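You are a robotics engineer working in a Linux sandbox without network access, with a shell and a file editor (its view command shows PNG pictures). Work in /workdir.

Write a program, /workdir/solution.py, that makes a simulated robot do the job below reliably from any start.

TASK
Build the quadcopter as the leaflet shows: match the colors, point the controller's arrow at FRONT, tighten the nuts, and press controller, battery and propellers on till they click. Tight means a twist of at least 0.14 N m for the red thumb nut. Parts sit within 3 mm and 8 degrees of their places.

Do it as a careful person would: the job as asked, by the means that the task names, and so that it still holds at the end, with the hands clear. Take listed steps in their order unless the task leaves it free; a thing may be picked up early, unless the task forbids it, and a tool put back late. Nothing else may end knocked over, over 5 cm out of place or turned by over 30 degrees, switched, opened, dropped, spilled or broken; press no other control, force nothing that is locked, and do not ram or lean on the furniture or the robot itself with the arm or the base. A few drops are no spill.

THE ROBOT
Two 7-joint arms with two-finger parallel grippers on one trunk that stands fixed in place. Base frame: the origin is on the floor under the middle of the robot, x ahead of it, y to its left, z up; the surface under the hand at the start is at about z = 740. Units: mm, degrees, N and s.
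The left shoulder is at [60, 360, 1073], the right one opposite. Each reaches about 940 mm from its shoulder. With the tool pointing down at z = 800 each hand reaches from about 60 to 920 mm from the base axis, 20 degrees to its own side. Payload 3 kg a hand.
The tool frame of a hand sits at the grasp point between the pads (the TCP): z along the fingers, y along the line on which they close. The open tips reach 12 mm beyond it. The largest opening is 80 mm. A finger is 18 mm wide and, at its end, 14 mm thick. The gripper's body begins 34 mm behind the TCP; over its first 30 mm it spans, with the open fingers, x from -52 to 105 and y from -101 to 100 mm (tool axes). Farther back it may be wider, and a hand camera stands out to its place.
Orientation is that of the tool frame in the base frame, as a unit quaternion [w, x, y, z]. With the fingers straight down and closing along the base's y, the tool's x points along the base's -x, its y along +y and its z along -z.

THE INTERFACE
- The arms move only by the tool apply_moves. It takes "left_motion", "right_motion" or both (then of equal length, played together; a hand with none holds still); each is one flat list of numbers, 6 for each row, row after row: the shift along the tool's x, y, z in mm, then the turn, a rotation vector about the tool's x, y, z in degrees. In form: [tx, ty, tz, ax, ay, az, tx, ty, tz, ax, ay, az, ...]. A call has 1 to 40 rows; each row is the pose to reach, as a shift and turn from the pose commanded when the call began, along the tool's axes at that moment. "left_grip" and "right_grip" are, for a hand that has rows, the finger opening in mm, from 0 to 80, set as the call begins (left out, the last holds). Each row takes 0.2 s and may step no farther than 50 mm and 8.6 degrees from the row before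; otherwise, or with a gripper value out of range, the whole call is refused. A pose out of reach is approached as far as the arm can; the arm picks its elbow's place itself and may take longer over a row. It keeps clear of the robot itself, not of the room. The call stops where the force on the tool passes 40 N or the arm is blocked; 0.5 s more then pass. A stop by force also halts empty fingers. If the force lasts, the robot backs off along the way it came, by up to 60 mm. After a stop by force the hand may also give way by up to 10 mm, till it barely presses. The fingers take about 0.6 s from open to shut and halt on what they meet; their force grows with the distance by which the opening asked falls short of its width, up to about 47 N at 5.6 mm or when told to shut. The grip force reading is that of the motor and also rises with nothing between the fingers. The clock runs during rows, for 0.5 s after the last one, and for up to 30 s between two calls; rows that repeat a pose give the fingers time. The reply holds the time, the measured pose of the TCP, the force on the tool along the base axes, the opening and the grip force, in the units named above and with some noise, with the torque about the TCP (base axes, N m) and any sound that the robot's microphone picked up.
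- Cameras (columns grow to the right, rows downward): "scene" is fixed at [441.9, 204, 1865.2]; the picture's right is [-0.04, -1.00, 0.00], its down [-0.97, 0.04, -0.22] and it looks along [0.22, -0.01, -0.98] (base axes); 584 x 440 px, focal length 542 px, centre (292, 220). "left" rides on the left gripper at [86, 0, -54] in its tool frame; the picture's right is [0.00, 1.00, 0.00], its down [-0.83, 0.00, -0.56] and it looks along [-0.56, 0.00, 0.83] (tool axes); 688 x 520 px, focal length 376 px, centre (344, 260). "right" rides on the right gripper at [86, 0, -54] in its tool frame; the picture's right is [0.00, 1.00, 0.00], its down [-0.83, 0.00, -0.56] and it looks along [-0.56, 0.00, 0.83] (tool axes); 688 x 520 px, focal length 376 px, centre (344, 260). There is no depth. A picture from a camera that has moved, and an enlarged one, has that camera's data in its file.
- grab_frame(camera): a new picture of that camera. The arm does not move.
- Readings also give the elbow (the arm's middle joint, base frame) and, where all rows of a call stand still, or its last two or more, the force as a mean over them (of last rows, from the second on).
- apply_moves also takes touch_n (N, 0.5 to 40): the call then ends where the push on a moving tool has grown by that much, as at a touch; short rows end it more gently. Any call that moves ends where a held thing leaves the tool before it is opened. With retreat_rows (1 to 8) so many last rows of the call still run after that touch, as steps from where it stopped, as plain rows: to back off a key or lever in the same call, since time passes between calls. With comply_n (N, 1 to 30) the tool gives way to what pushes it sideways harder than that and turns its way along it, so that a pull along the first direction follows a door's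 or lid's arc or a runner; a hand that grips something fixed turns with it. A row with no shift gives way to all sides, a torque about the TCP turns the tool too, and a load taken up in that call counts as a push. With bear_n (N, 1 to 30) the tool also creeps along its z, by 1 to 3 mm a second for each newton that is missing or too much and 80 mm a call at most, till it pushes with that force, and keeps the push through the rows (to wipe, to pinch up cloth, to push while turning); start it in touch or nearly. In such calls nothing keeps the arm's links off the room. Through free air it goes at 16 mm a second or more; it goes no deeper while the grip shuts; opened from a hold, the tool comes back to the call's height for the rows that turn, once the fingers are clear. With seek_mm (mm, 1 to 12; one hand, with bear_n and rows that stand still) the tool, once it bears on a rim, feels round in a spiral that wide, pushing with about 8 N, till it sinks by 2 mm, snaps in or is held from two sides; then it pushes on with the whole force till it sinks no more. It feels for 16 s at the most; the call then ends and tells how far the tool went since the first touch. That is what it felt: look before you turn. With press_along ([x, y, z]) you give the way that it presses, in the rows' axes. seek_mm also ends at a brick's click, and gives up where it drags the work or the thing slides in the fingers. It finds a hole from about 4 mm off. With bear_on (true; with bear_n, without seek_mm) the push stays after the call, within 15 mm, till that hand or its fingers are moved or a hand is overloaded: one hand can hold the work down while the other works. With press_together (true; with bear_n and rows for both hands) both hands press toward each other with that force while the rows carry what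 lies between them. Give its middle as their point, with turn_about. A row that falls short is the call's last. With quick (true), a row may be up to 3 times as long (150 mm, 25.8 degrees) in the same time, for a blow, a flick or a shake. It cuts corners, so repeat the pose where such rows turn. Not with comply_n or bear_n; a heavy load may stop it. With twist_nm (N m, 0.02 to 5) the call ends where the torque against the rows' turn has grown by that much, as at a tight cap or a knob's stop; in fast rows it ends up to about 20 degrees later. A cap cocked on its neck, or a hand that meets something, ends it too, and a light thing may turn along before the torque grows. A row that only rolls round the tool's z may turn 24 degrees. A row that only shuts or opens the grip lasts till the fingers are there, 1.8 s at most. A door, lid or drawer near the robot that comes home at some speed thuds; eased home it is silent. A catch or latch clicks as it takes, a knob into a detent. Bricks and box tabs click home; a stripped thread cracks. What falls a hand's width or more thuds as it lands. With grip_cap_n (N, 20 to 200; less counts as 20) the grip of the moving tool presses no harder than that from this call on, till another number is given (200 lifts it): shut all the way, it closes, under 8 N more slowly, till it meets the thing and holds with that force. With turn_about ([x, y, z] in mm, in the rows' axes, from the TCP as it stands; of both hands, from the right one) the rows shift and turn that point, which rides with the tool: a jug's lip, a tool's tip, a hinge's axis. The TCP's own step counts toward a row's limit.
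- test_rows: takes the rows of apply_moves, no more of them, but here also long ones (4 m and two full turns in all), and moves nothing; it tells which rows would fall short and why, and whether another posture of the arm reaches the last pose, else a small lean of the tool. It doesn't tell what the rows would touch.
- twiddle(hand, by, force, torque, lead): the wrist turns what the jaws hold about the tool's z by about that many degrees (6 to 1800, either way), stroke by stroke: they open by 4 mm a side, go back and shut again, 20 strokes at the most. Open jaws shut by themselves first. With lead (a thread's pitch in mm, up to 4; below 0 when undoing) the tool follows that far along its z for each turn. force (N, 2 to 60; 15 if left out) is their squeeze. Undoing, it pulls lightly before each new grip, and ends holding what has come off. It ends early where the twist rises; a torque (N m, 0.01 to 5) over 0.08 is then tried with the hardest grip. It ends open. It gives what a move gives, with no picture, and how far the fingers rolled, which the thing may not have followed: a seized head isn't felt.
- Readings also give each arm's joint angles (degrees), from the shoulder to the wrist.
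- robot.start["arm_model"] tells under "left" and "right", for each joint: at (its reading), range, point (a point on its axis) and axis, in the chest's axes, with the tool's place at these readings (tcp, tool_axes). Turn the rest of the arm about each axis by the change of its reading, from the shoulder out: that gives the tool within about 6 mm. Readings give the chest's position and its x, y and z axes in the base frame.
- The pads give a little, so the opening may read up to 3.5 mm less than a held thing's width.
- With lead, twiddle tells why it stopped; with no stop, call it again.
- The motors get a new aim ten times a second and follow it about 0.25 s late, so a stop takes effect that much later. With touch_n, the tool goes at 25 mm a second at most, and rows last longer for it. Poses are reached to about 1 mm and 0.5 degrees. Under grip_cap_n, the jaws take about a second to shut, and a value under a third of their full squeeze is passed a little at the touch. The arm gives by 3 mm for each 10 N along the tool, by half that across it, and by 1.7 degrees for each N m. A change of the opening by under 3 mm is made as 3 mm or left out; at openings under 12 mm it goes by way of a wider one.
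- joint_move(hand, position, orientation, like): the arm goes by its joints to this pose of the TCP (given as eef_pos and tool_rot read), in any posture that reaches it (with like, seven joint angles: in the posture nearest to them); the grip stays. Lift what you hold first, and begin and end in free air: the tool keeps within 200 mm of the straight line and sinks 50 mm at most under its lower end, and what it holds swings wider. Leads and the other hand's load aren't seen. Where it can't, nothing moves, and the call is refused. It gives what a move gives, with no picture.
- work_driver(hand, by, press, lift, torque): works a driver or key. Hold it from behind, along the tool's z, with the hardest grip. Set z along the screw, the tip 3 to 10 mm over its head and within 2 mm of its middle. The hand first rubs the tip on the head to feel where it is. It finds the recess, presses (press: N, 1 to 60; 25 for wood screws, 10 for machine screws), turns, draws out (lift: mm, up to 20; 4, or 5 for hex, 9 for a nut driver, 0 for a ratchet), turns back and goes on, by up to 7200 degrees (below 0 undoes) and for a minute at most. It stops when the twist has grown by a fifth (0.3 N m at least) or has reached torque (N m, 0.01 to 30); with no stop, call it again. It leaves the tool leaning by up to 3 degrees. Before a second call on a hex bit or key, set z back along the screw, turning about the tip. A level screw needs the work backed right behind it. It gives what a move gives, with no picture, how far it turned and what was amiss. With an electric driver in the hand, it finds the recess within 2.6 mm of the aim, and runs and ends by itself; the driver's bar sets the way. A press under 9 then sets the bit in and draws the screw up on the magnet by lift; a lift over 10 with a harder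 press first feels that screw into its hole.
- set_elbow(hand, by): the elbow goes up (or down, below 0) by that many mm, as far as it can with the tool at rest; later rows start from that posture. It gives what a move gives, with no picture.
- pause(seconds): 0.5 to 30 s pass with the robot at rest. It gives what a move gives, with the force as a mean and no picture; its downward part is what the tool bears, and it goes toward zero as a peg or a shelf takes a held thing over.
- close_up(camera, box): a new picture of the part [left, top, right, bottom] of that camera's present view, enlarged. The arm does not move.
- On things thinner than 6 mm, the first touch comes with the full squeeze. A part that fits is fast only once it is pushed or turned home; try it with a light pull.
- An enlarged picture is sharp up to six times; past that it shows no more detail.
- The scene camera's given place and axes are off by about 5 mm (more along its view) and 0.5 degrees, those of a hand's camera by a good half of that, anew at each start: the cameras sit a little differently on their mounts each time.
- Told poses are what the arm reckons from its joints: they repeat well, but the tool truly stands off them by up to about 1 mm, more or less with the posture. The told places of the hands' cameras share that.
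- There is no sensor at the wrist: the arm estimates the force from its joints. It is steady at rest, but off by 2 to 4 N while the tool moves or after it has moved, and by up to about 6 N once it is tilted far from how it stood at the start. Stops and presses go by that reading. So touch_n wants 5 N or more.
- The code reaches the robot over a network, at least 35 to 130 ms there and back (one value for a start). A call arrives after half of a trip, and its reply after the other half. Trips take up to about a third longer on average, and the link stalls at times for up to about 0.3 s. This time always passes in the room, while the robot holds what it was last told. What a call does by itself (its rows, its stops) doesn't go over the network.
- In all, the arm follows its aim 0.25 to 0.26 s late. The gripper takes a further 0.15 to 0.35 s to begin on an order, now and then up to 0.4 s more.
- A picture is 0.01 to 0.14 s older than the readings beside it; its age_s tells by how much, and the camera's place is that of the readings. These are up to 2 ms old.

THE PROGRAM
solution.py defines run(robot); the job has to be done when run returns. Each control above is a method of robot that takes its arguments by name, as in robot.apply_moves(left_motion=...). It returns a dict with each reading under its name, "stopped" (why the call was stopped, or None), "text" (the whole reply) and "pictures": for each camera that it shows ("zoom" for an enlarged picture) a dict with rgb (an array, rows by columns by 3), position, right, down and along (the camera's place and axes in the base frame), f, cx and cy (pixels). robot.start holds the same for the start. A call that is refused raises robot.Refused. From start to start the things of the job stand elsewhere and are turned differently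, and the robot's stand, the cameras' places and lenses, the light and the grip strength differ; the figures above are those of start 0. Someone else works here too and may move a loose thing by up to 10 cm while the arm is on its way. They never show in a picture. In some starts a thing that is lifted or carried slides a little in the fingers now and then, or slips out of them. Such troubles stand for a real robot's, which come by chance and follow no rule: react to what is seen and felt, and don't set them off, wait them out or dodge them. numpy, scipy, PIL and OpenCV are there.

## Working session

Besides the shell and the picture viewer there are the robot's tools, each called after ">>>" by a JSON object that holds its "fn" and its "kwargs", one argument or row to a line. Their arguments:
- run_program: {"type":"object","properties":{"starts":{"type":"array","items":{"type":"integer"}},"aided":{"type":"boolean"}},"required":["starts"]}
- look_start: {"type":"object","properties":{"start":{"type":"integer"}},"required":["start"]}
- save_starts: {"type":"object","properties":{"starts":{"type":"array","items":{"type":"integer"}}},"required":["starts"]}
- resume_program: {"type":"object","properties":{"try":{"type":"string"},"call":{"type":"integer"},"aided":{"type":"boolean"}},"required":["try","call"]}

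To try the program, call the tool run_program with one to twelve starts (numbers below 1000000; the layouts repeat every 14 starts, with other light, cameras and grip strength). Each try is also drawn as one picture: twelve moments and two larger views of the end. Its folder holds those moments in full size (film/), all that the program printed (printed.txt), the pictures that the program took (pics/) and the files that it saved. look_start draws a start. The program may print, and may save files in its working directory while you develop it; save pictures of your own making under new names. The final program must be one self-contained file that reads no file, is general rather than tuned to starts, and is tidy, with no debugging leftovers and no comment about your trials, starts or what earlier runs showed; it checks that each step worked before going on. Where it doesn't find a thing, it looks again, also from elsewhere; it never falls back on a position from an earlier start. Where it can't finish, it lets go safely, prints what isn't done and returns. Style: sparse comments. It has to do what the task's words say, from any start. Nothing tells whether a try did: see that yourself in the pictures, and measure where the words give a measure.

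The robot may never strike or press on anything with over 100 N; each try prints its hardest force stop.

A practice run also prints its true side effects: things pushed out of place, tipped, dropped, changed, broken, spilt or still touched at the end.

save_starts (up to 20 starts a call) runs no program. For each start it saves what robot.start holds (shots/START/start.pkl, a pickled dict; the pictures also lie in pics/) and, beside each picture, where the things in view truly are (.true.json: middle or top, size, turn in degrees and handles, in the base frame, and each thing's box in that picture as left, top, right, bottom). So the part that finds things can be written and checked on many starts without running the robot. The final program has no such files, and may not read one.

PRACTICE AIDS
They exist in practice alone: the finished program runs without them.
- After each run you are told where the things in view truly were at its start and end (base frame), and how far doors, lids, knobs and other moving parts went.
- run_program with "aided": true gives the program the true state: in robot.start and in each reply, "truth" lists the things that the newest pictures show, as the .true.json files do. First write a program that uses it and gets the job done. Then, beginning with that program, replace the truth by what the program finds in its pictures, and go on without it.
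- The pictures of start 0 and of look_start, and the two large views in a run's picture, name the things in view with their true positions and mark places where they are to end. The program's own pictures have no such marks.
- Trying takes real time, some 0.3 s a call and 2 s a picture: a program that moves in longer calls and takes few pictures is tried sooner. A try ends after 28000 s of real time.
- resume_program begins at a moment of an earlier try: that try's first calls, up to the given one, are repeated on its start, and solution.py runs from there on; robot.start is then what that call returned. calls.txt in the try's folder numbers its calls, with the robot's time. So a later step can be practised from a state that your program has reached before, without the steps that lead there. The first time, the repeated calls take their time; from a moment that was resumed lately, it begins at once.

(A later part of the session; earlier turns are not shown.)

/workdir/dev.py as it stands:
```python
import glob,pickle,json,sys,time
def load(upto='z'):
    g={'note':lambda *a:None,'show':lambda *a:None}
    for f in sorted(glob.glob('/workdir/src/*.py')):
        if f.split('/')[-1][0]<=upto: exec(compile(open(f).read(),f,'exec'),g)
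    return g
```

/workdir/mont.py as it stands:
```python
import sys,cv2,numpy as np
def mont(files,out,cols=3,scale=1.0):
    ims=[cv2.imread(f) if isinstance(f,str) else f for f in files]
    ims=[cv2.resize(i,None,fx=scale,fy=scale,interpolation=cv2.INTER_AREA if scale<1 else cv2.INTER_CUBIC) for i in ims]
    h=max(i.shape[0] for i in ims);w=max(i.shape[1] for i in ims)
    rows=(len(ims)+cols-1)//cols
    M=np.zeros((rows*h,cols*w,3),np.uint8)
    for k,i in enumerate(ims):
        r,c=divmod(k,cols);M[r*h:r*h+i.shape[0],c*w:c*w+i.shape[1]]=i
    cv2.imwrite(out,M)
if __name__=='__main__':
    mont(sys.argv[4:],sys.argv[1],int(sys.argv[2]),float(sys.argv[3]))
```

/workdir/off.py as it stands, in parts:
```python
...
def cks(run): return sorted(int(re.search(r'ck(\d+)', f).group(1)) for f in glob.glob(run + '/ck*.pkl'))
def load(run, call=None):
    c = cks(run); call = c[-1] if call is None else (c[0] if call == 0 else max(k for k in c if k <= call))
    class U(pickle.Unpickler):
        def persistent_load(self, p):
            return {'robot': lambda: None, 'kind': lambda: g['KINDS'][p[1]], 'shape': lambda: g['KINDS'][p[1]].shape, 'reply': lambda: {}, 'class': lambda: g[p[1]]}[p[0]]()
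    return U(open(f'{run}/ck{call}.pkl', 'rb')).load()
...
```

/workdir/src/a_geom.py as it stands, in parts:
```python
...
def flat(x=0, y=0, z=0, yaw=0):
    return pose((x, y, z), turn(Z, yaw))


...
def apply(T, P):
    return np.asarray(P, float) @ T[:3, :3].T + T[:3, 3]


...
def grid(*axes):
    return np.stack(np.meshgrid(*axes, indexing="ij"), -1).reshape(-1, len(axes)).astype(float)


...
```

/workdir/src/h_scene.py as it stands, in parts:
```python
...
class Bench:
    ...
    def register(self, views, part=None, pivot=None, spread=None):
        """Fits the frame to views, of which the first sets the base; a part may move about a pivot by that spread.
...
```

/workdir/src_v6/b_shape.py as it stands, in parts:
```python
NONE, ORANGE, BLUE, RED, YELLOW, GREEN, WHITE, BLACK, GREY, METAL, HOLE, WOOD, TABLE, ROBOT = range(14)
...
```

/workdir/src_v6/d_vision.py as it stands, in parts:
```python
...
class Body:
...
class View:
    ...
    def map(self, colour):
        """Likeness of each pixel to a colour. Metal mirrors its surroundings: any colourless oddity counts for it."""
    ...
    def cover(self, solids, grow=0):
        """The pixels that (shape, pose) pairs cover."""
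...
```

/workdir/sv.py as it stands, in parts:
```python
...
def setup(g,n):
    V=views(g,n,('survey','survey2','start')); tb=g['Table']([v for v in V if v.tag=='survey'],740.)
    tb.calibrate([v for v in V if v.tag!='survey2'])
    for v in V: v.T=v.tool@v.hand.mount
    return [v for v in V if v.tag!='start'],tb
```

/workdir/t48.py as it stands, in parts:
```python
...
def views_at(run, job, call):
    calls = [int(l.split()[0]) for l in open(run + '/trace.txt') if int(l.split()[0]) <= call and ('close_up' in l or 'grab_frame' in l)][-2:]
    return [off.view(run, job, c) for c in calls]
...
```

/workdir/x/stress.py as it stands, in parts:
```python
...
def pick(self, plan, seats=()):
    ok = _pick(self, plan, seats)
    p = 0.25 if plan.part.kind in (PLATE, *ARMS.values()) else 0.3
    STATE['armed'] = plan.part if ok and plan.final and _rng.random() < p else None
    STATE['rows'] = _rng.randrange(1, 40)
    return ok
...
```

```bash
cd /workdir; cat src/d_vision.py; cat t48.py t49.py; cat off.py
```

```text
def ramp(v, zero, one):
    return np.clip((v - zero) / (one - zero), 0, 1)


def likeness(rgb, colour):
    """How well pixels, balanced so that the table is a grey of 150, match a colour; 0 to 1."""
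    r, g, b = np.moveaxis(np.log(np.maximum(rgb, 0) + 10), -1, 0)
    light = rgb.max(-1)
    if colour == ORANGE:
        return ramp(r - g, 0.42, 0.6) * ramp(g - b, 0.25, 0.45) * ramp(r - b, 0.85, 1.15) * ramp(r - g, 1.55, 1.3)
    if colour == BLUE:
        return ramp(b - g, 0.18, 0.35) * ramp(b - r, 0.4, 0.65)
    if colour == RED:
        glare = ramp(r - g, 0.3, 0.45) * ramp(np.abs(g - b), 0.17, 0.1) * ramp(light, 170, 210)
        return np.maximum(ramp(r - g, 0.95, 1.25) * ramp(g - b, 0.5, 0.3), glare)
    if colour == YELLOW:
        return ramp(g - b, 0.65, 0.9) * ramp(r - g, 0.55, 0.42) * ramp(r - g, -0.15, 0)
    if colour == GREEN:
        return ramp(g - r, 0.3, 0.55) * ramp(g - b, 0.18, 0.35)
    if colour == WOOD:
        return ramp(r - g, 0.1, 0.16) * ramp(r - g, 0.56, 0.46) * ramp(g - b, 0.16, 0.26) * ramp(g - b, 0.9, 0.7)
    chroma = np.maximum(np.maximum(r, g), b) - np.minimum(np.minimum(r, g), b)
    if colour == TABLE:
        return ramp(chroma, 0.11, 0.07) * ramp(light, 70, 90) * ramp(light, 190, 175)
    pale = ramp(chroma, 0.6, 0.35)
    return pale * {WHITE: ramp(light, 140, 165), BLACK: ramp(light, 125, 85)}.get(colour, 1)


class Body:
    def __init__(self, shape, T, kind=None):
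        self.shape, self.T, self.kind = shape, T, kind
        self.quality, self.examined = 0.0, False

    @property
    def middle(self):
        return apply(self.T, self.shape.middle)

    @property
    def cloud(self):
        return apply(self.T, self.shape.cloud)


class View:
    """A picture with its camera's pose T (axes right, down, along) and what blocks its sight."""

    def __init__(self, picture, T, tint, blockers=()):
        rgb = picture["rgb"].astype(np.float32)
        rgb = (rgb + 0.0075 * np.maximum(rgb - 170, 0) ** 2) * np.float32(tint)  # undoes the squeezed highlights
        few = rgb[::4, ::4].reshape(-1, 3)
        grey = few[(np.ptp(np.log(few + 10), axis=1) < 0.06) & (few[:, 1] > 0.75 * few.mean()), 1]
        self.rgb = rgb * np.float32(150 / (np.median(grey) if len(grey) > 0.1 * len(few) else 1.2 * few.mean()))
        self.T, self.f, self.blockers = T, picture["f"], list(blockers)
        self.centre = np.array([picture["cx"], picture["cy"]]) - 0.5
        self.size = np.array(self.rgb.shape[1::-1])
        self.maps = {}

    @property
    def eye(self):
        return self.T[:3, 3]

    def project(self, P):
        c = (np.asarray(P, float) - self.eye) @ self.T[:3, :3]
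        return c[..., :2] / np.maximum(c[..., 2:], 1) * self.f + self.centre

    def rays(self, uv):
        xy = (np.asarray(uv, float) - self.centre) / self.f
        return unit(np.concatenate([xy, np.ones_like(xy[..., :1])], -1)) @ self.T[:3, :3].T

    def ground(self, uv, z):
        d = self.rays(uv)
        return self.eye + d * (z - self.eye[2]) / np.minimum(d[..., 2:], -1e-3)

    def inside(self, uv, margin=0):
        return ((uv >= margin) & (uv <= self.size - 1 - margin)).all(-1)

    def square(self, mm):
        """A kernel about that wide on the table."""
        far = (self.eye[2] - 750) / max(-self.T[2, 2], 0.3)
        return np.ones((2 * int(mm / 2 * self.f / far + 0.5) + 1,) * 2, np.uint8)

    def map(self, colour):
        """Likeness of each pixel to a colour. Metal mirrors its surroundings: any colourless oddity counts for it."""
        if colour not in self.maps:
            if colour == METAL:
                grey = np.clip(self.rgb[..., 1], 0, 255).astype(np.uint8)
                contrast = cv2.absdiff(grey, cv2.medianBlur(grey, min(len(self.square(34)), 199)))
                odd = np.maximum(1 - self.map(TABLE), ramp(contrast.astype(np.float32), 22, 38))
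                like = cv2.morphologyEx(odd * self.map(GREY) * (1 - self.map(WOOD)), cv2.MORPH_CLOSE, self.square(3))
            else:
                like = likeness(cv2.GaussianBlur(self.rgb, (0, 0), 0.7), colour)
            self.maps[colour] = np.rint(255 * like).astype(np.uint8)
        return self.maps[colour] / np.float32(255)

    def blocked(self):
        return self.cover(self.blockers, 2)

    def cover(self, solids, grow=0):
        """The pixels that (shape, pose) pairs cover."""
        mask = np.zeros(self.rgb.shape[:2], np.uint8)
        for shape, T in solids:
            for corners in shape.points:
                P = apply(T, corners)
                if ((P - self.eye) @ self.T[:3, 2]).min() > 10:
                    cv2.fillConvexPoly(mask, cv2.convexHull(np.rint(self.project(P)).astype(np.int32)), 1)
        return cv2.dilate(mask, np.ones((2 * grow + 1,) * 2, np.uint8)) > 0

    def pick(self, image, P):
        """The image's values where points show, and 0 outside it."""
        uv = self.project(P)
        i = np.clip(np.rint(uv), 0, self.size - 1).astype(int)
        return image[i[..., 1], i[..., 0]] * self.inside(uv)

    def sample(self, uv):
        rows = uv.reshape(len(uv), -1, 2).astype(np.float32)
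        found = cv2.remap(self.rgb, rows, None, cv2.INTER_LINEAR, borderMode=cv2.BORDER_REPLICATE)
        return found.reshape(uv.shape[:-1] + (3,))


class Contour:
    """The visible edge points of a body in a view, each with the evidence for an edge along its normal."""

    def __init__(self, body, view, scene, reach):
        self.body, self.view = body, view
        P, tangent = body.shape.edges(apply(inverse(body.T), view.eye))
        P, tangent = apply(body.T, P), tangent @ body.T[:3, :3].T
        uv = view.project(P)
        along = view.project(P + 0.1 * tangent) - uv
        span = np.linalg.norm(P - view.eye, axis=1)
        self.scale = view.f / np.median(span)
        i = np.flatnonzero(view.inside(uv, 4) & (np.linalg.norm(along, axis=1) > 0.025 * self.scale))
        solids = [(b.shape, b.T) for b in scene] + view.blockers
        i = i[cast(view.eye, unit(P[i] - view.eye), solids)[0] > span[i] - 0.6]
        along = unit(along[i])
        normal = np.c_[along[:, 1], -along[:, 0]]
        gap = max(2.0, 0.45 * self.scale)
        sides = cast(view.eye, view.rays(np.r_[uv[i] - gap * normal, uv[i] + gap * normal]), solids)[1].reshape(2, -1)
        keep = (sides != ROBOT).all(0)
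        self.index, self.normal, along, sides = i[keep], normal[keep], along[keep], sides[:, keep]
        self.P, self.uv = P[self.index], uv[self.index]
        self.count = len(self.P)
        if not self.count:
            return
        half = int(np.clip(reach * self.scale, 3, 70))
        self.offsets = np.arange(-half, half + 1.0)
        steps = np.arange(-half - 4, half + 5)[None, :, None, None]
        spread = np.array([-1, 0, 1])[None, None, :, None] * max(1.0, 0.4 * self.scale)
        profile = view.sample(self.uv[:, None, None] + steps * self.normal[:, None, None]
                              + spread * along[:, None, None]).mean(2)
        self.slope = np.linalg.norm(ndimage.gaussian_filter1d(profile, 1.0, axis=1, order=1), axis=2)[:, 4:-4]
        self.score = self.slope / (self.slope + 5)
        same = sides[0] == sides[1]
        for colour in range(ORANGE, GREY):
            for side in (0, 1):
                k = np.flatnonzero(sides[side] == colour)
                if len(k):
                    like = likeness(profile[k], colour)
                    near, far = (like[:, 1:-7], like[:, 7:-1])[::1 - 2 * side]
                    vague = same[k] | (colour >= WHITE) & np.isin(sides[1 - side, k], (NONE, GREY, METAL, HOLE))
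                    self.score[k] *= 0.2 + 0.8 * near * np.where(vague[:, None], 1, 1 - far)
        self.weight = np.where(same, 0.25, 1.0)

    def jacobian(self, frame):
        """Pixels along each normal for each mm and degree of a twist in frame."""
        R = self.view.T[:3, :3]
        c = (self.P - self.view.eye) @ R
        pull = np.c_[self.normal, -(self.normal * c[:, :2]).sum(1) / c[:, 2]] * self.view.f / c[:, 2:] @ R.T
        axes = frame[:3, :3]
        return np.c_[pull @ axes, np.radians(np.cross(self.P - frame[:3, 3], pull)) @ axes]

    def match(self, expected, width):
        """Offset and strength of the best edge near the expected offsets."""
        g = self.slope
        peak = np.zeros_like(g, bool)
        peak[:, 1:-1] = (g[:, 1:-1] >= g[:, :-2]) & (g[:, 1:-1] > g[:, 2:])
        near = np.exp(-0.5 * ((self.offsets - expected[:, None]) / width) ** 2)
        k = np.clip((self.score * peak * near).argmax(1), 1, g.shape[1] - 2)
        i = np.arange(self.count)
        a, b, c = g[i, k - 1], g[i, k], g[i, k + 1]
        fine = np.clip(0.5 * (a - c) / np.minimum(a - 2 * b + c, -1e-6), -0.5, 0.5)
        return self.offsets[k] + fine, self.score[i, k] * peak[i, k]


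class Freedom:
    """One unknown twist with its prior spread, shared by (body or view, frame) pairs."""

    def __init__(self, sigma, members):
        self.sigma, self.members, self.total = np.maximum(sigma, 1e-3), members, np.zeros(6)

    def move(self, d):
        self.total += d
        for thing, frame in self.members:
            thing.T = frame @ twist(d) @ inverse(frame) @ thing.T

    def jacobian(self, contour):
        J = np.zeros((contour.count, 6))
        for thing, frame in self.members:
            if thing is contour.body or thing is contour.view:
                J += contour.jacobian(frame) * (1 if thing is contour.body else -1)
        return J


def search(contours, jacobians, sigma, start, rng):
    """The twist under which the most edge evidence lines up, by shrinking random search."""
    tables = [ndimage.maximum_filter1d(c.score, 2 * int(0.3 * c.scale + 0.5) + 1, axis=1) * c.weight[:, None]
              for c in contours]
    best = np.zeros((1, len(sigma)))
    for spread in (1.0, 0.5, 0.25, 0.12, 0.06):
        D = np.r_[best, best[rng.integers(len(best), size=700)] + rng.normal(size=(700, len(sigma))) * sigma * spread]
        total = np.zeros(len(D))
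        for c, J, table in zip(contours, jacobians, tables):
            i = np.arange(0, c.count, 1 + c.count // 400)
            k = np.clip(np.rint(D @ J[i].T - c.offsets[0]), 0, table.shape[1] - 1).astype(int)
            blurred = ndimage.gaussian_filter1d(table[i], max(0.3, spread * c.scale), axis=1)
            blurred[:, [0, -1]] = 0
            total += blurred[np.arange(len(i)), k].sum(1) * c.count / len(i)
        total *= 1 - 0.004 * (((D + start) / sigma) ** 2).sum(1)
        best = D[np.argsort(-total)[:12]]
    return best[0]


def fit(bodies, views, freedoms, others=(), reach=4.0):
    """Moves the freedoms till the bodies' edges lie on the pictures' edges; gives the contours with their agreement."""
    rng = np.random.default_rng(0)
    sigma = np.concatenate([f.sigma for f in freedoms])
    scene = list(bodies) + list(others)
    for span in [r for r in (reach, reach / 2.5) if r > 2] + [1.5, 1.0]:
        contours = [c for c in (Contour(b, v, scene, span) for b in bodies for v in views) if c.count]
        if not contours:
            break
        jacobians = [np.hstack([f.jacobian(c) for f in freedoms]) for c in contours]
        start = np.concatenate([f.total for f in freedoms])
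        d = np.zeros(len(sigma))
        if span > 2:
            d = search(contours, jacobians, sigma * span / reach, start * span / reach, rng)
        for _ in range(5):
            H, rhs = np.diag(sigma ** -2.0), -(start + d) / sigma ** 2
            for c, J in zip(contours, jacobians):
                noise = max(0.6, 0.15 * c.scale)
                offset, strength = c.match(J @ d, noise * (3 + span))
                c.error = offset - J @ d
                c.trust = c.weight * strength / (1 + (c.error / (noise * (0.5 + span / 2))) ** 2) ** 2
                c.agree = ramp(strength, 0.12, 0.35) * (np.abs(c.error) < 2.2 * noise)
                w = c.trust / (2 * noise) ** 2
                H += J.T @ (J * w[:, None])
                rhs += J.T @ (c.error * w)
            d += np.linalg.solve(H, rhs)
        for freedom, part in zip(freedoms, d.reshape(-1, 6)):
            freedom.move(part)
    return contours


def agreement(contours, body=None, view=None):
    """The share of the edge points that the pictures confirm."""
    chosen = [c for c in contours if body in (None, c.body) and view in (None, c.view)]
    return sum(c.agree @ c.weight for c in chosen) / (sum(c.weight.sum() for c in chosen) + 3)


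import off, re, sys, glob, time, numpy as np
g = off.g; G = type('G', (), g)
def views_at(run, job, call):
    calls = [int(l.split()[0]) for l in open(run + '/trace.txt') if int(l.split()[0]) <= call and ('close_up' in l or 'grab_frame' in l)][-2:]
    return [off.view(run, job, c) for c in calls]
if __name__ == '__main__':
  for run in sys.argv[1:]:
    done = set()
    for l in open(run + '/dev.txt'):
        m = re.match(r'\[(\d+) .*\] examine (.*?) \[ *(\S+) +(\S+) +(\S+?) *\]', l)
        if not m or m[2] == 'plate': continue
        call = int(m[1]); job = off.load(run, min(c for c in off.cks(run) if c >= call) if max(off.cks(run)) >= call else call)
        if not job.built or np.linalg.norm(np.array([float(m[3]), float(m[4])]) - job.plate.T[:2, 3]) > 45: continue
        seats = next(ss for ss in job.steps if not all(s.done for s in ss))
        views = views_at(run, job, call); t = time.time(); out = []
        for seat in seats:
            if seat.part is not None: continue
            entry, rest = G.HEIGHTS[seat.kind]
            tries = [G.Body(seat.kind.shape, seat.T @ G.twist([x, y, z, z > rest, 0, a]), seat.kind) for x, y, z, a in np.r_[G.grid((0,), (0,), (rest,), (-12, 0, 12)), G.grid((-8, 0, 8), (-8, 0, 8), (entry,), (0,))]]
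            b = max(tries, key=lambda b: G.refine(b, views, job.near(b), job.table, 12))
            out.append((round(float(b.quality), 2), tries.index(b), G.untwist(G.inverse(seat.T) @ b.T).round().astype(int).tolist()))
        print(run[-3:], call, seats[0].kind.name, out, f'{time.time() - t:.0f}s', flush=True)
import off, t48, cv2, numpy as np
g = off.g; G = type('G', (), g)
ims = []
for run, call, k in [('runs/030_start120', 900, 0), ('runs/030_start117', 516, 0), ('runs/030_start117', 1133, 0)]:
    job = off.load(run, min(c for c in off.cks(run) if c >= call)); views = t48.views_at(run, job, call)
    seat = [s for s in next(ss for ss in job.steps if not all(s.done for s in ss)) if s.part is None][k]
    job.register(views)
    b = G.Body(seat.kind.shape, seat.T @ G.flat(z=G.HEIGHTS[seat.kind][1]), seat.kind)
    q = G.refine(b, views, job.near(b), job.table, 12)
    c = G.fit([b], views, [G.loosen(b, 0.1, 0.1)], job.near(b), 2)
    print(q, G.agreement(c), G.colour_match(b, views, job.near(b), [b.kind.colour]), G.untwist(G.inverse(seat.T) @ b.T))
    off.draw(views, [b], 'v/r.png', crop=110, scale=2, others=job.near(b)); ims.append(cv2.imread('v/r.png'))
cv2.imwrite('v/a.png', np.vstack(ims))
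"""offline access to checkpoints: g, job = off.load('runs/020_start17', call or None)"""
import os
os.environ['OMP_NUM_THREADS'] = os.environ['OPENBLAS_NUM_THREADS'] = '1'
import pickle, glob, re, dev, numpy as np
np.set_printoptions(suppress=True, linewidth=200, precision=2)
g = dev.load()
g.setdefault('note', lambda *a: None); g.setdefault('show', lambda *a: None)
def cks(run): return sorted(int(re.search(r'ck(\d+)', f).group(1)) for f in glob.glob(run + '/ck*.pkl'))
def load(run, call=None):
    c = cks(run); call = c[-1] if call is None else (c[0] if call == 0 else max(k for k in c if k <= call))
    class U(pickle.Unpickler):
        def persistent_load(self, p):
            return {'robot': lambda: None, 'kind': lambda: g['KINDS'][p[1]], 'shape': lambda: g['KINDS'][p[1]].shape, 'reply': lambda: {}, 'class': lambda: g[p[1]]}[p[0]]()
    return U(open(f'{run}/ck{call}.pkl', 'rb')).load()
def why(job, part):
    H = g['HANDLING'][part.kind]; G, width, _, final, _ = H.grips; relief = job.relief(part)
    poses = np.array(H.alike(part.T))
    down, level = -poses[:, 2, :3] @ G[:, :3, 2].T, np.abs(poses[:, 2, :3] @ G[:, :3, 1].T)
    p, k = np.nonzero((down > 0.2) & (level < 0.4)); T = poses[p] @ G[k]
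    reach = np.max([h.margin(T) for h in job.hands], 0)
    for w in sorted(set(width)):
        i = np.flatnonzero(width[k] == w)
        if len(i):
            jaw = relief.gaps(T[i], g['jaw_points'](w), 2)[0]; palm = relief.gaps(T[i], g['PALM_POINTS'], 5)[0]; r = reach[i] > 0
            print(f'   w{w} n{len(i)} reach {r.sum()} (best {reach[i].max():.0f}) jaw {(jaw > .9).sum()} palm {(palm > 3).sum()} r&j {(r & (jaw > .9)).sum()} r&p {(r & (palm > 3)).sum()} all {(r & (jaw > .9) & (palm > 3)).sum()}; best jaw in reach {jaw[r].max(initial=-99):.1f}')
def picture(job, path, *without):
    import cv2
    m = job.relief(*without).maps[2] - job.table.z
    im = cv2.applyColorMap(np.clip(np.sqrt(np.maximum(m, 0)) * 16, 0, 255).astype(np.uint8), cv2.COLORMAP_TURBO)
    im[np.kron(job.table.inset, np.ones((2, 2))) < 0] //= 2
    cv2.imwrite(path, im[::-1, ::-1][40:-20])
import json
from PIL import Image
def pics(run):
    """call number -> picture file, from calls.txt"""
    calls = [int(l.split()[0]) for l in open(run + '/calls.txt') if 'grab_frame' in l or 'close_up' in l]
    files = sorted(glob.glob(run + '/pics/*.png'), key=lambda f: int(os.path.basename(f).split('_')[0]))
    files = [f for f in files if not os.path.basename(f).startswith('000_')]
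    return dict(zip(calls[::-1], files[::-1]))
def tools(run, upto):
    """both hands' poses and widths after a call, from trace.txt"""
    out = {}
    for l in open(run + '/trace.txt'):
        if int(l.split()[0]) > upto: break
        m = re.search(r"-> \[(.*?)\] yaw (\S+) lean \[(.*?)\] w (\S+)", l)
        if m:
            R = g['twist'](np.r_[0, 0, 0, [float(v) for v in m[3].split()], 0])[:3, :3] @ g['turn'](g['Z'], float(m[2])) @ g['DOWN']
            out['left' if 'left' in l[:l.index('->')] else 'right'] = g['pose']([float(v) for v in m[1].split(',')], R), float(m[4])
    return out
def view(run, job, call):
    f = pics(run)[call]; j = json.load(open(f[:-3] + 'json'))
    name = re.search(r"'camera': '(\w+)'", [l for l in open(run + '/trace.txt') if l.startswith(f'{call} ')][0])[1]
    for h in job.hands: h.T, h.width = tools(run, call).get(h.name, (h.T, h.width))
    return job.hands[name == 'right'].view(dict(rgb=np.array(Image.open(f).convert('RGB')), f=j['f'], cx=j['cx'], cy=j['cy']))
def draw(views, bodies, path, crop=None, scale=1, others=()):
    import cv2
    ims = []
    for v in views:
        im = cv2.resize(np.clip(v.rgb * 0.95, 0, 255).astype(np.uint8)[..., ::-1], None, fx=scale, fy=scale, interpolation=cv2.INTER_CUBIC)
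        for b in bodies:
            c = g['Contour'](b, v, list(bodies) + list(others), 1)
            for u in c.uv if c.count else []: cv2.circle(im, tuple(np.rint((u + 0.5) * scale - 0.5).astype(int).tolist()), int(scale > 1.5), (0, 255, 255), -1)
        if crop:
            x, y = (np.clip(v.project(bodies[0].middle), crop, v.size - crop) * scale).astype(int); r = int(crop * scale)
            im = im[y - r:y + r, x - r:x + r]
        ims.append(im)
    H = min(i.shape[0] for i in ims)
    cv2.imwrite(path, np.hstack([i[:H] for i in ims]))
```

```bash
cd /workdir; cat src/f_robot.py; cat build.py x/dev.py x/full.py x/all.py; cat ed.py
```

```text
DOWN = np.diag([-1.0, 1, -1])


class Trouble(Exception):
    pass


class Refusal(Trouble):
    pass


def across(v, axis):
    return unit(v - (v * axis).sum(-1, keepdims=True) * axis)


def between(a, b):
    return np.degrees(np.arccos(np.clip((a * b).sum(-1), -1, 1)))


def rising(T):
    """The steepest way up along which a tool's pads slide without touching what is between them."""
    return across(Z, T[:3, 1])


def leaning(R):
    """Splits a tool's orientation into the lean of its fingers, as a rotation vector, and a yaw."""
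    lean = unit(np.cross(-Z, R[:, 2])) * np.radians(between(-Z, R[:, 2]))
    return lean, heading(Rotation.from_rotvec(-lean).apply(-R[:, 0]))


def sweep(A, B, long_way=False, step=45.0):
    """Poses from A to B, each within a row's limits of the one before."""
    (lean0, yaw0), (lean1, yaw1) = leaning(A[:3, :3]), leaning(B[:3, :3])
    spin = wrap(yaw1 - yaw0)
    spin -= 360 * np.sign(spin) * long_way
    n = int(max(distance(A, B) / step, (abs(spin) + np.degrees(np.linalg.norm(lean1 - lean0))) / (step / 5.7))) + 1
    s = np.arange(1, n + 1)[:, None] / n
    T = np.tile(np.eye(4), (n, 1, 1))
    T[:, :3, 3] = A[:3, 3] + s * (B[:3, 3] - A[:3, 3])
    T[:, :3, :3] = (Rotation.from_rotvec(lean0 + s * (lean1 - lean0))
                    * Rotation.from_rotvec(np.radians(yaw0 + s * spin) * Z)).as_matrix() @ DOWN
    return T


def thinned(poses, step):
    """As few of the poses after the first as keep each shift within the step and each turn within a row's limit."""
    kept = [poses[0]]
    for T, following in zip(poses[1:], poses[2:]):
        if distance(kept[-1], following) > step or angle(kept[-1], following) > 6.5:
            kept.append(T)
    return kept[1:] + [poses[-1]]


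class Hand:
    def __init__(self, name, robot):
        start = robot.start
        self.name, self.robot, self.side = name, robot, 1 if name == "left" else -1
        self.shoulder = np.add(start["chest position"], start["arm_model"][name]["point"][0])
        self.lens = start["pictures"][name]
        self.mount, self.tint = NOMINAL_MOUNT, np.ones(3)
        self.other, self.load, self.hold, self.plan, self.askew, self.heard = None, None, None, None, False, ""
        self.reply = start
        self.read(start)

    def read(self, reply):
        w, *xyz = reply[self.name + "_tool_rot"]
        self.T = pose(reply[self.name + "_eef_pos"], Rotation.from_quat([*xyz, w]).as_matrix())
        self.width, self.force = reply[self.name + "_width"], np.array(reply[self.name + "_force"])
        self.elbow, self.joints = np.array(reply[self.name + "_elbow"]), reply[self.name + "_joint angles"]
        if self.load:
            self.load.T = self.T @ self.hold

    def call(self, control, **arguments):
        try:
            self.reply = getattr(self.robot, control)(**arguments)
        except self.robot.Refused as refusal:
            raise Refusal(f"{control} was refused: {refusal}") from refusal
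        self.read(self.reply)
        self.other.read(self.reply)
        self.heard += str(self.reply.get("heard", ""))
        note('SAID', self.reply)
        if self.load and "left the tool" in (self.reply["stopped"] or ""):
            lost, self.load = self.load, None
            raise Trouble(f"the {lost.kind.name} slipped out of the fingers")
        return self.reply

    @property
    def clicked(self):
        return "snap" in self.heard or "click" in self.heard

    def margin(self, T):
        """How far tool poses lie within the arm's reach with the elbow up, in mm or degrees; below 0 is outside."""
        z, flange = T[..., :3, 2], T[..., :3, 3] - 207 * T[..., :3, 2] - self.shoulder
        out = across(flange - 300 * Z, z)
        for _ in range(4):
            wrist = flange - 88 * out
            span = np.linalg.norm(wrist, axis=-1, keepdims=True)
            line = wrist / span
            below = across(-Z, line)
            dip = np.arccos(np.clip((span ** 2 + 392.8 ** 2 - 326.6 ** 2) / (2 * span * 392.8), -1, 1)) + np.radians(12.1)
            forearm = line * np.cos(dip) + below * np.sin(dip)
            out = across(forearm, z)
        roll = between(unit(np.cross(forearm, z)), np.cross(line, below))
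        x = T[..., :3, 0]
        spin = self.side * np.degrees(np.arctan2((np.cross(out, x) * z).sum(-1), -(out * x).sum(-1)))
        return np.min([703 - span[..., 0], span[..., 0] - 260, between(forearm, z) - 12, 125 - roll,
                       152 - np.abs(wrap(spin + 45))], axis=0)

    def rows(self, poses):
        rows = np.array([np.zeros(6)] + [untwist(inverse(self.T) @ T) for T in poses])
        for before, row in zip(rows, rows[1:]):
            if np.linalg.norm(row[3:] - before[3:]) > 180:
                row[3:] -= 360 * unit(row[3:])
        return {self.name + "_motion": rows[1:].ravel().tolist()}

    def play(self, poses, grip=None, **options):
        if grip is not None:
            options[self.name + "_grip"] = float(np.clip(grip, 0, 80))
        return self.call("apply_moves", **self.rows(poses), **options)["stopped"]

    def follow(self, poses, grip=None):
        """Moves through free air."""
        poses = list(poses)
        while poses:
            n = next((i for i, T in enumerate(poses[:39]) if angle(self.T, T) > 170), min(len(poses), 39))
            goal = poses[n - 1]
            stopped = self.play(poses[:n] + [goal], grip)
            if distance(self.T, goal) > 1.5 or angle(self.T, goal) > 0.7:
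                self.rest()
            if not stopped and 3 < distance(self.T, goal) < 15:  # a long way magnifies small errors in the aim
                stopped = self.play([goal] * 2)
            if stopped or distance(self.T, goal) > 4 or angle(self.T, goal) > 2.5:
                raise Trouble(f"the {self.name} hand was stopped: {stopped or 'it fell short'}")
            poses, grip = poses[n:], None

    def move(self, goal, grip=None, step=45.0):
        self.follow(sweep(self.T, goal, step=step), grip)

    def reaches(self, poses):
        """Whether the arm gets through these poses from its present posture."""
        text = self.robot.test_rows(**self.rows(poses[::-1 - len(poses) // 40][::-1]))["text"]
        note('TEST', text)
        return "fall short" not in text

    def raise_elbow(self):
        """Brings the elbow back up if it has swung aside, where it would stay."""
        flange = self.T[:3, 3] - 207 * self.T[:3, 2]
        elbow = self.elbow - self.shoulder
        if abs(elbow @ unit(np.cross(Z, flange - self.shoulder))) > 55 and elbow[2] < 305:
            self.call("set_elbow", hand=self.name, by=250)

    def unwind(self, goal):
        """Lifts the tool high and brings the arm by its joints into an easy posture that faces the goal."""
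        self.play(sweep(self.T, shifted(self.T, max(1020 - self.T[2, 3], 0) * Z), step=25))
        if abs(self.joints[0]) > 75:  # the shoulder turns back only while the upper arm stands upright
            P = self.shoulder + 540 * across(self.T[:3, 3] - self.shoulder, Z) - 50 * Z
            self.play(sweep(self.T, pose(P, turn(Z, leaning(self.T[:3, :3])[1]) @ DOWN)))
            self.call("set_elbow", hand=self.name, by=250)
        for share in (0.7, 0):
            base = share * -self.side * heading(goal[:3, 3] - self.shoulder)
            wrist = np.clip(wrap(base + self.side * leaning(goal[:3, :3])[1] + 45), -120, 120) - 45
            P = self.shoulder + 560 * turn(Z, -self.side * base) @ X - 50 * Z
            x, y, z, w = Rotation.from_matrix(turn(Z, self.side * (wrist - base)) @ DOWN).as_quat().tolist()
            with contextlib.suppress(Refusal):
                self.call("joint_move", hand=self.name, position=P.tolist(), orientation=[w, x, y, z],
                          like=[float(base), 5, 0, 120, 0, 55, float(wrist)])
                note('   unwind', self.reply[self.name + '_joint angles'], self.T[:3, 3])
                break

    def feel(self, goal, way, enough, force=7.0, gently=8.0):
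        """Goes along that way to the goal, or till the tool touches something twice; gives the length that is left."""
        left = (goal - self.T)[:3, 3] @ way
        for _ in range(5):
            marks = np.r_[np.arange(0, np.clip(left - 1, 1, gently), 1.6), np.arange(gently, left - 2, 5)][::-1]
            stopped = self.play([shifted(goal, -s * way) for s in marks], touch_n=force)
            before, left = left, (goal - self.T)[:3, 3] @ way
            if not stopped or left < enough or left > before - 0.7:
                break
        return left

    def back_off(self, way):
        """Draws back from a touch, after which the arm's aim may lie deeper than the tool."""
        goal = shifted(self.T, way)
        self.play(sweep(self.T, goal, step=12))
        if distance(self.T, goal) > 0.3 * np.linalg.norm(way):
            self.move(goal, step=12)

    def press(self, force, **options):
        """Pushes straight down."""
        self.play([self.T] * 8, bear_n=force, press_along=(-self.T[2, :3]).tolist(), **options)

    def shove(self):
        """Pushes straight down till the robot's own force limit ends it."""
        self.play([shifted(self.T, -s * Z) for s in np.arange(2.5, 30, 2.5)])

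    def roll(self, start, degrees, grip, step):
        """Sets the fingers, then rolls about the tool's z from the start."""
        steps = np.linspace(0, degrees, int(abs(degrees) / step) + 2)
        stopped = self.play([self.T] + [start @ flat(yaw=a) for a in steps], grip)
        if stopped:
            raise Trouble(f"the {self.name} hand was stopped: {stopped}")

    def twist(self, steps=8):
        """The mean torque against short rolls of 8 degrees."""
        readings = []
        for _ in range(steps):
            self.play([self.T @ flat(yaw=8)])
            readings.append(-self.T[:3, 2] @ self.reply[self.name + "_wrist_torque"])
        note('   twist', np.round(readings, 2))
        return np.mean(readings[1:])

    def grip(self, width):
        self.play([self.T], width)

    def rest(self, seconds=0.5):
        self.call("pause", seconds=seconds)

    def look(self, target=None, span=0):
        """A view from the hand's camera; with a target, enlarged to about span mm from top to bottom."""
        size, share = np.array(self.lens["rgb"].shape[1::-1]), 1.0
        if target is not None:
            c = apply(inverse(self.T @ self.mount), target)
            share = max(span * self.lens["f"] / c[2] / size[1], 1 / 6)
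        if share > 0.85:
            return self.view(self.robot.grab_frame(camera=self.name)["pictures"][self.name])
        half = size * share / 2
        middle = np.clip(c[:2] / c[2] * self.lens["f"] + [self.lens["cx"], self.lens["cy"]], half, size - half)
        return self.enlarge(np.r_[middle - half, middle + half])

    def enlarge(self, box):
        return self.view(self.robot.close_up(camera=self.name, box=[int(v) for v in box])["pictures"]["zoom"])

    def view(self, picture, taken=None):
        """Makes a view of a picture that was taken here, or with the same poses as another view."""
        tool = taken.tool if taken else self.T
        blockers = taken.blockers if taken else [(gripper_shape(round(hand.width)), hand.T) for hand in (self, self.other)]
        view = View(picture, tool @ self.mount, self.tint, blockers)
        view.hand, view.tool, view.picture = self, tool, picture
        return view

    def viewpoints(self, eye, target):
        """Tool poses that put the camera at eye, looking at target, for all turns about the line of sight."""
        along = unit(np.subtract(target, eye))
        right = across(Y + 0.01 * X + 0.02 * Z, along)
        R = np.c_[right, np.cross(along, right), along]
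        return np.array([pose(eye, R @ turn(Z, a)) @ inverse(self.mount) for a in range(0, 360, 15)])
"""python3 build.py [extra.py ...]: concatenates src (+ extras) into solution.py; without extras, dev lines (note/show) are stripped"""
import glob,sys,re
parts=[open(f).read().strip('\n') for f in sorted(glob.glob('/workdir/src/*.py'))+sys.argv[1:]]
s='\n\n\n'.join(parts)+'\n'
if not sys.argv[1:]: s=re.sub(r'(?m)^ *(note|show)\(.*\n','',s)
open('/workdir/solution.py','w').write(s)
import pickle, time, os, io
np.set_printoptions(suppress=True, linewidth=200)
LOG = open('dev.txt', 'w')
STATE = dict(calls=0, t=0, n=0, t0=time.time(), hard=0)

class Done(Exception): pass

class Counting:
    def __init__(self, robot): self.__dict__['r'] = robot
    def __getattr__(self, k):
        v = getattr(self.r, k)
        if k in ('start', 'Refused'): return v
        def f(**a):
            out = v(**a)
            STATE['calls'] += 1
            STATE['t'] = out.get('time_s', STATE['t'])
            trace(k, a, out)
            return out
        return f

TRACE = open('trace.txt', 'w')
def trace(k, a, out):
    h = 'left' if 'left_motion' in a or a.get('hand') == 'left' else 'right'
    arg = {n: (f"{len(v)//6}rows" if n.endswith('motion') else v) for n, v in a.items()}
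    line = f"{STATE['calls']} {STATE['t']:.1f} {k} {arg}"
    if h + '_eef_pos' in out and k != 'pause':
        w, *xyz = out[h + '_tool_rot']; lean, yaw = leaning(Rotation.from_quat([*xyz, w]).as_matrix())
        line += f" -> {out[h+'_eef_pos']} yaw {yaw:.1f} lean {np.degrees(lean[:2]).round(1)} w {out[h+'_width']} F {out[h+'_force']} q {np.round(out[h+'_joint angles']).astype(int).tolist()} {out['stopped'] or ''}"
    print(line, file=TRACE, flush=True)

class Pk(pickle.Pickler):
    def persistent_id(self, o):
        if isinstance(o, Counting): return ('robot', 0)
        if isinstance(o, Kind) and o in KINDS: return ('kind', KINDS.index(o))
        if isinstance(o, type) and globals().get(o.__name__) is o and o.__module__ == Kind.__module__: return ('class', o.__name__)
        if isinstance(o, Shape):
            for i, k in enumerate(KINDS):
                if k.shape is o: return ('shape', i)
        if isinstance(o, dict) and 'text' in o: return ('reply', 0)

def load_state(path, robot):
    class U(pickle.Unpickler):
        def persistent_load(self, p):
            return dict(robot=lambda: robot, kind=lambda: KINDS[p[1]], shape=lambda: KINDS[p[1]].shape, reply=lambda: robot.start)[p[0]]() if p[0] != 'class' else globals()[p[1]]
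    job = U(open(path, 'rb')).load()
    STATE['calls'] = int(path.split('ck')[-1][:-4])
    for h in job.hands: h.read(robot.start)
    for b in job.frame + job.loose: b.T = pose(b.T[:3, 3], Rotation.from_matrix(b.T[:3, :3]).as_matrix())
    return job

def note(*a):
    if a[0] == 'CHECK':
        a[1].hands[0].rest()
        a[1].first_views = []
        with open(f"ck{STATE['calls']}.pkl", 'wb') as f: Pk(f).dump(a[1])
        if STATE.get('until') and STATE['until'](a[1]): raise Done()
        return
    if a[0] == 'STEP':
        pass
        return
    if a[0] == 'SAID':
        x = [l for l in said(a[1]) if 'changed by as much' not in l and 'truth' not in l and 'stops so far' not in l]
        if not x: return
        a = ('   said', x)
    if a[0] == 'TEST':
        if 'every row is in reach' in a[1]: return
        a = ('   test', a[1][:5] + a[1][a[1].find('('):][:140].replace('(1 is at the shoulder)', ''))
    if a[0] == '   ' and not STATE.get('verbose'): return
    print(f"[{STATE['calls']} {STATE['t']:.0f}s {time.time()-STATE['t0']:.0f} c{time.process_time():.0f}]", *a, file=LOG, flush=True)

def show(tag, views, bodies, others):
    ims = []
    for v in views:
        im = np.clip(v.rgb * 0.95, 0, 255).astype(np.uint8)[..., ::-1].copy()
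        for b in bodies:
            c = Contour(b, v, list(bodies) + list(others), 1)
            for u in c.uv if c.count else []:
                im[int(round(u[1])), int(round(u[0]))] = (255, 0, 255) if b is bodies[-1] else (0, 255, 255)
        ims.append(cv2.copyMakeBorder(im, 0, 540 - im.shape[0], 0, 0, 0) if im.shape[0] < 540 else im[:540])
    cv2.imwrite(f"s{STATE['calls']:04d}_{tag}.jpg", np.hstack(ims), [cv2.IMWRITE_JPEG_QUALITY, 93])

def said(reply):
    usual = ('time_s', 'left_eef', 'left_tool', 'left_force', 'left_mean', 'left_wrist', 'left_width', 'left_grasp', 'left_joint', 'left_elbow', 'left joints', 'chest')
    return [l[:150] for l in reply['text'].replace('right', 'left').split('\n') if not l.startswith(usual)]
_run = run
def run(robot):
    import traceback, resource
    STATE['until'] = UNTIL
    try: _run(Counting(robot))
    except Done: pass
    except Exception: note(traceback.format_exc())
    note('END mem', resource.getrusage(resource.RUSAGE_SELF).ru_maxrss // 1024)
UNTIL = None
def sub(path, a, b):
    path = path if '/' in path else [f for f in __import__('glob').glob('/workdir/src/*.py') if f.split('/')[-1].startswith(path + '_')][0]
    s = open(path).read(); assert s.count(a) == 1, (path, s.count(a), a); open(path, 'w').write(s.replace(a, b))
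def between(path, a, b, new):
    """replaces from the start of a up to the start of b"""
    path = path if '/' in path else [f for f in __import__('glob').glob('/workdir/src/*.py') if f.split('/')[-1].startswith(path + '_')][0]
    s = open(path).read(); assert s.count(a) == 1, (path, s.count(a), a); i = s.index(a); j = s.index(b, i + 1) if b else len(s)
    open(path, 'w').write(s[:i] + new + s[j:])
```

```bash
cd /workdir; cat > t50.py <<'E'
import off, t48, cv2, numpy as np
g = off.g; G = type('G', (), g)
for run, call in [('runs/030_start120', 900)]:
    job = off.load(run, min(c for c in off.cks(run) if c >= call)); views = t48.views_at(run, job, call)
    seat = job.steps[5][0]
    job.register(views)
    b = G.Body(seat.kind.shape, seat.T @ G.flat(z=3), seat.kind)
    for v in views:
        P = G.apply(b.T, G.grid(np.arange(-28, 29, 14), (-10, 10), (23,)))
        rgb = np.stack([v.pick(cv2.GaussianBlur(v.rgb[..., k], (0, 0), 1), P) for k in range(3)], 1)
        l = np.log(rgb + 10)
        print(np.c_[rgb.round(), l[:, 0] - l[:, 1], l[:, 1] - l[:, 2]])
        w = v.map(G.WOOD) > 0.5
        l = np.log(v.rgb[w] + 10)
        if w.sum(): print('wood', np.percentile(v.rgb[w].max(1), [5, 50, 95, 99]), np.percentile(l[:, 0] - l[:, 1], [1, 5, 50, 95]), np.percentile(l[:, 1] - l[:, 2], [5, 50, 95]))
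E
python3 t50.py; grep -n "examine battery" runs/030_start115/dev.txt | head
```

```text
[[271.   215.   116.     0.22   0.58]
 [286.   233.   118.     0.2    0.64]
 [277.   224.   133.     0.21   0.49]
 [289.   239.   138.     0.18   0.52]
 [198.   161.   112.     0.19   0.34]
 [277.   229.   144.     0.18   0.44]
 [282.   233.   147.     0.18   0.44]
 [289.   242.   150.     0.17   0.45]
 [284.   233.   146.     0.19   0.45]
 [285.   239.   151.     0.17   0.44]]
wood [ 88.32 258.12 288.39 290.52] [0.17 0.18 0.23 0.32] [0.26 0.31 0.57]
[[254.   197.    37.     0.24   1.48]
 [256.   200.    40.     0.23   1.43]
 [256.   198.    32.     0.25   1.6 ]
 [254.   198.    30.     0.24   1.64]
 [209.   161.    32.     0.24   1.4 ]
 [196.   152.    28.     0.24   1.44]
 [252.   195.    30.     0.25   1.64]
 [253.   195.    27.     0.25   1.72]
 [254.   197.    31.     0.24   1.61]
 [250.   193.    28.     0.25   1.67]]
wood [ 74.68 225.57 239.3  242.87] [0.19 0.22 0.25 0.32] [0.28 0.31 0.47]
308:[995 1413s 1745 c170] examine battery [1006.  -87.  755.] []
322:[1017 1436s 1773 c173] examine battery [644.  15. 773.] []
332:[1064 1510s 1860 c182] examine battery [646. 153. 773.] []
337:[1099 1558s 1900 c187] examine battery [1002.  -83.  755.] []
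351:[1121 1578s 1923 c190] examine battery [646. 153. 772.] []
356:[1159 1648s 1975 c195] examine battery [1006.  -87.  755.] []
357:[1166 1664s 1989 c197] examine battery [647. 152. 773.] []
363:[1213 1736s 2046 c203] examine battery [646. 153. 772.] []
368:[1248 1783s 2091 c209] examine battery [1002.  -83.  755.] []
382:[1271 1806s 2116 c212] examine battery [646. 153. 772.] []
```

```bash
cd /workdir; cat sv.py | head -30; cat t13.py
```

```text
import pickle,glob,json,cv2,numpy as np
def log(n): return pickle.load(open(glob.glob(f'/workdir/runs/00[78]_start{n}/log.pkl')[0],'rb'))
def truth(n):
    T={}
    for c in ['scene','left','right']:
        for t in json.load(open(f'/workdir/shots/{n}/pics/000_{c}.true.json'))['things']: T[(t['name'],tuple(t['centre']))]=t
    return list(T.values())
def bgr(p): return np.ascontiguousarray(np.clip(p,0,255).astype(np.uint8)[...,::-1])
def views(g,n,tags=('survey',),verbose=False):
    L=log(n); out=[]
    for h in('left','right'):
        mk=lambda l,T,t: g['View'](l['pic'],T,t,[(g['gripper_shape'](l['width']),l['T']),(g['gripper_shape'](l['otherw']),l['otherT'])])
        M=[l for l in L if l['hand']==h]
        tint=g['find_tint']([mk(l,np.eye(4),1) for l in M if l['tag']=='survey'])
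        mount,q=g['find_mount']([mk(l,np.eye(4),tint) for l in M if l['tag']=='fingers'],80.)
        if verbose: print(n,h,tint.round(2),g['untwist'](g['inverse'](g['NOMINAL_MOUNT'])@mount).round(2),round(q,2))
        H=type('H',(),{})(); H.mount=mount
        for l in M:
            if l['tag'] in tags:
                v=mk(l,l['T']@mount,tint); v.hand,v.tool,v.tag=H,l['T'],l['tag']; out.append(v)
    return out

def setup(g,n):
    V=views(g,n,('survey','survey2','start')); tb=g['Table']([v for v in V if v.tag=='survey'],740.)
    tb.calibrate([v for v in V if v.tag!='survey2'])
    for v in V: v.T=v.tool@v.hand.mount
    return [v for v in V if v.tag!='start'],tb
import dev,sv,time,sys,pickle
g=dev.load();globals().update(g)
from mont import mont
g['DEBUG']=int(sys.argv[1])
def draw(v,bodies):
    im=sv.bgr(v.rgb*0.9)
    for b in bodies:
        c=Contour(b,v,bodies,1)
        for u in c.uv if c.count else []: im[int(round(u[1])),int(round(u[0]))]=(255,0,255)
    return im
a=[]
for n in map(int,sys.argv[2:]):
    t0=time.time();V,tb=sv.setup(g,n); F=Finder(V,tb,[]); T=sv.truth(n); out=[]
    for k in KINDS:
        f=F.find(k,k.count)
        s=''
        for b in f:
            t=min(T,key=lambda t:np.linalg.norm(t['centre']-b.middle)); e=np.linalg.norm(t['centre']-b.middle)
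            s+=f" {b.quality:.2f}/"+(f"{e:.0f}/{tilt(b.T)-t['tilt']:.0f}" if e<15 else f"?{tilt(b.T):.0f}")
        out.append(k.name[:8]+s+(' MISSING' if len(f)<k.count else ''))
    print(n,round(time.time()-t0),' | '.join(out),flush=True)
    a+=[draw(V[i],F.known+tb.boards) for i in (2,8)]
mont(a,'v/a.png',2,1.3)
```

```bash
cd /workdir; cat > t51.py <<'E'
import dev,sv,time,sys,pickle
g=dev.load();globals().update(g); g['note']=lambda *a:None
for n in range(14):
    V,tb=sv.setup(g,n); out=[]
    for v in V:
        m=v.cover([(b.shape,b.T) for b in tb.boards])&~v.blocked&(v.map(WOOD)>0.5)
        if m.sum()>500: out.append(np.percentile(v.rgb[m].max(1),[50,90,99]))
    print(n,np.max(out,0).round(), np.median(out,0).round(),flush=True)
E
OMP_NUM_THREADS=1 python3 t51.py
```

```text
0 [210. 235. 248.] [195. 224. 237.]
1 [205. 230. 251.] [194. 221. 230.]
2 [210. 234. 246.] [194. 216. 226.]
3 [202. 219. 228.] [189. 207. 214.]
4 [199. 220. 228.] [191. 208. 215.]
5 [205. 222. 233.] [197. 215. 225.]
6 [222. 239. 275.] [192. 217. 228.]
7 [199. 212. 228.] [190. 208. 217.]
8 [225. 241. 249.] [200. 221. 232.]
9 [213. 234. 246.] [203. 221. 230.]
10 [209. 225. 234.] [198. 214. 223.]
11 [208. 237. 249.] [201. 223. 240.]
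12 [202. 229. 241.] [194. 216. 230.]
13 [218. 238. 249.] [191. 218. 232.]
```

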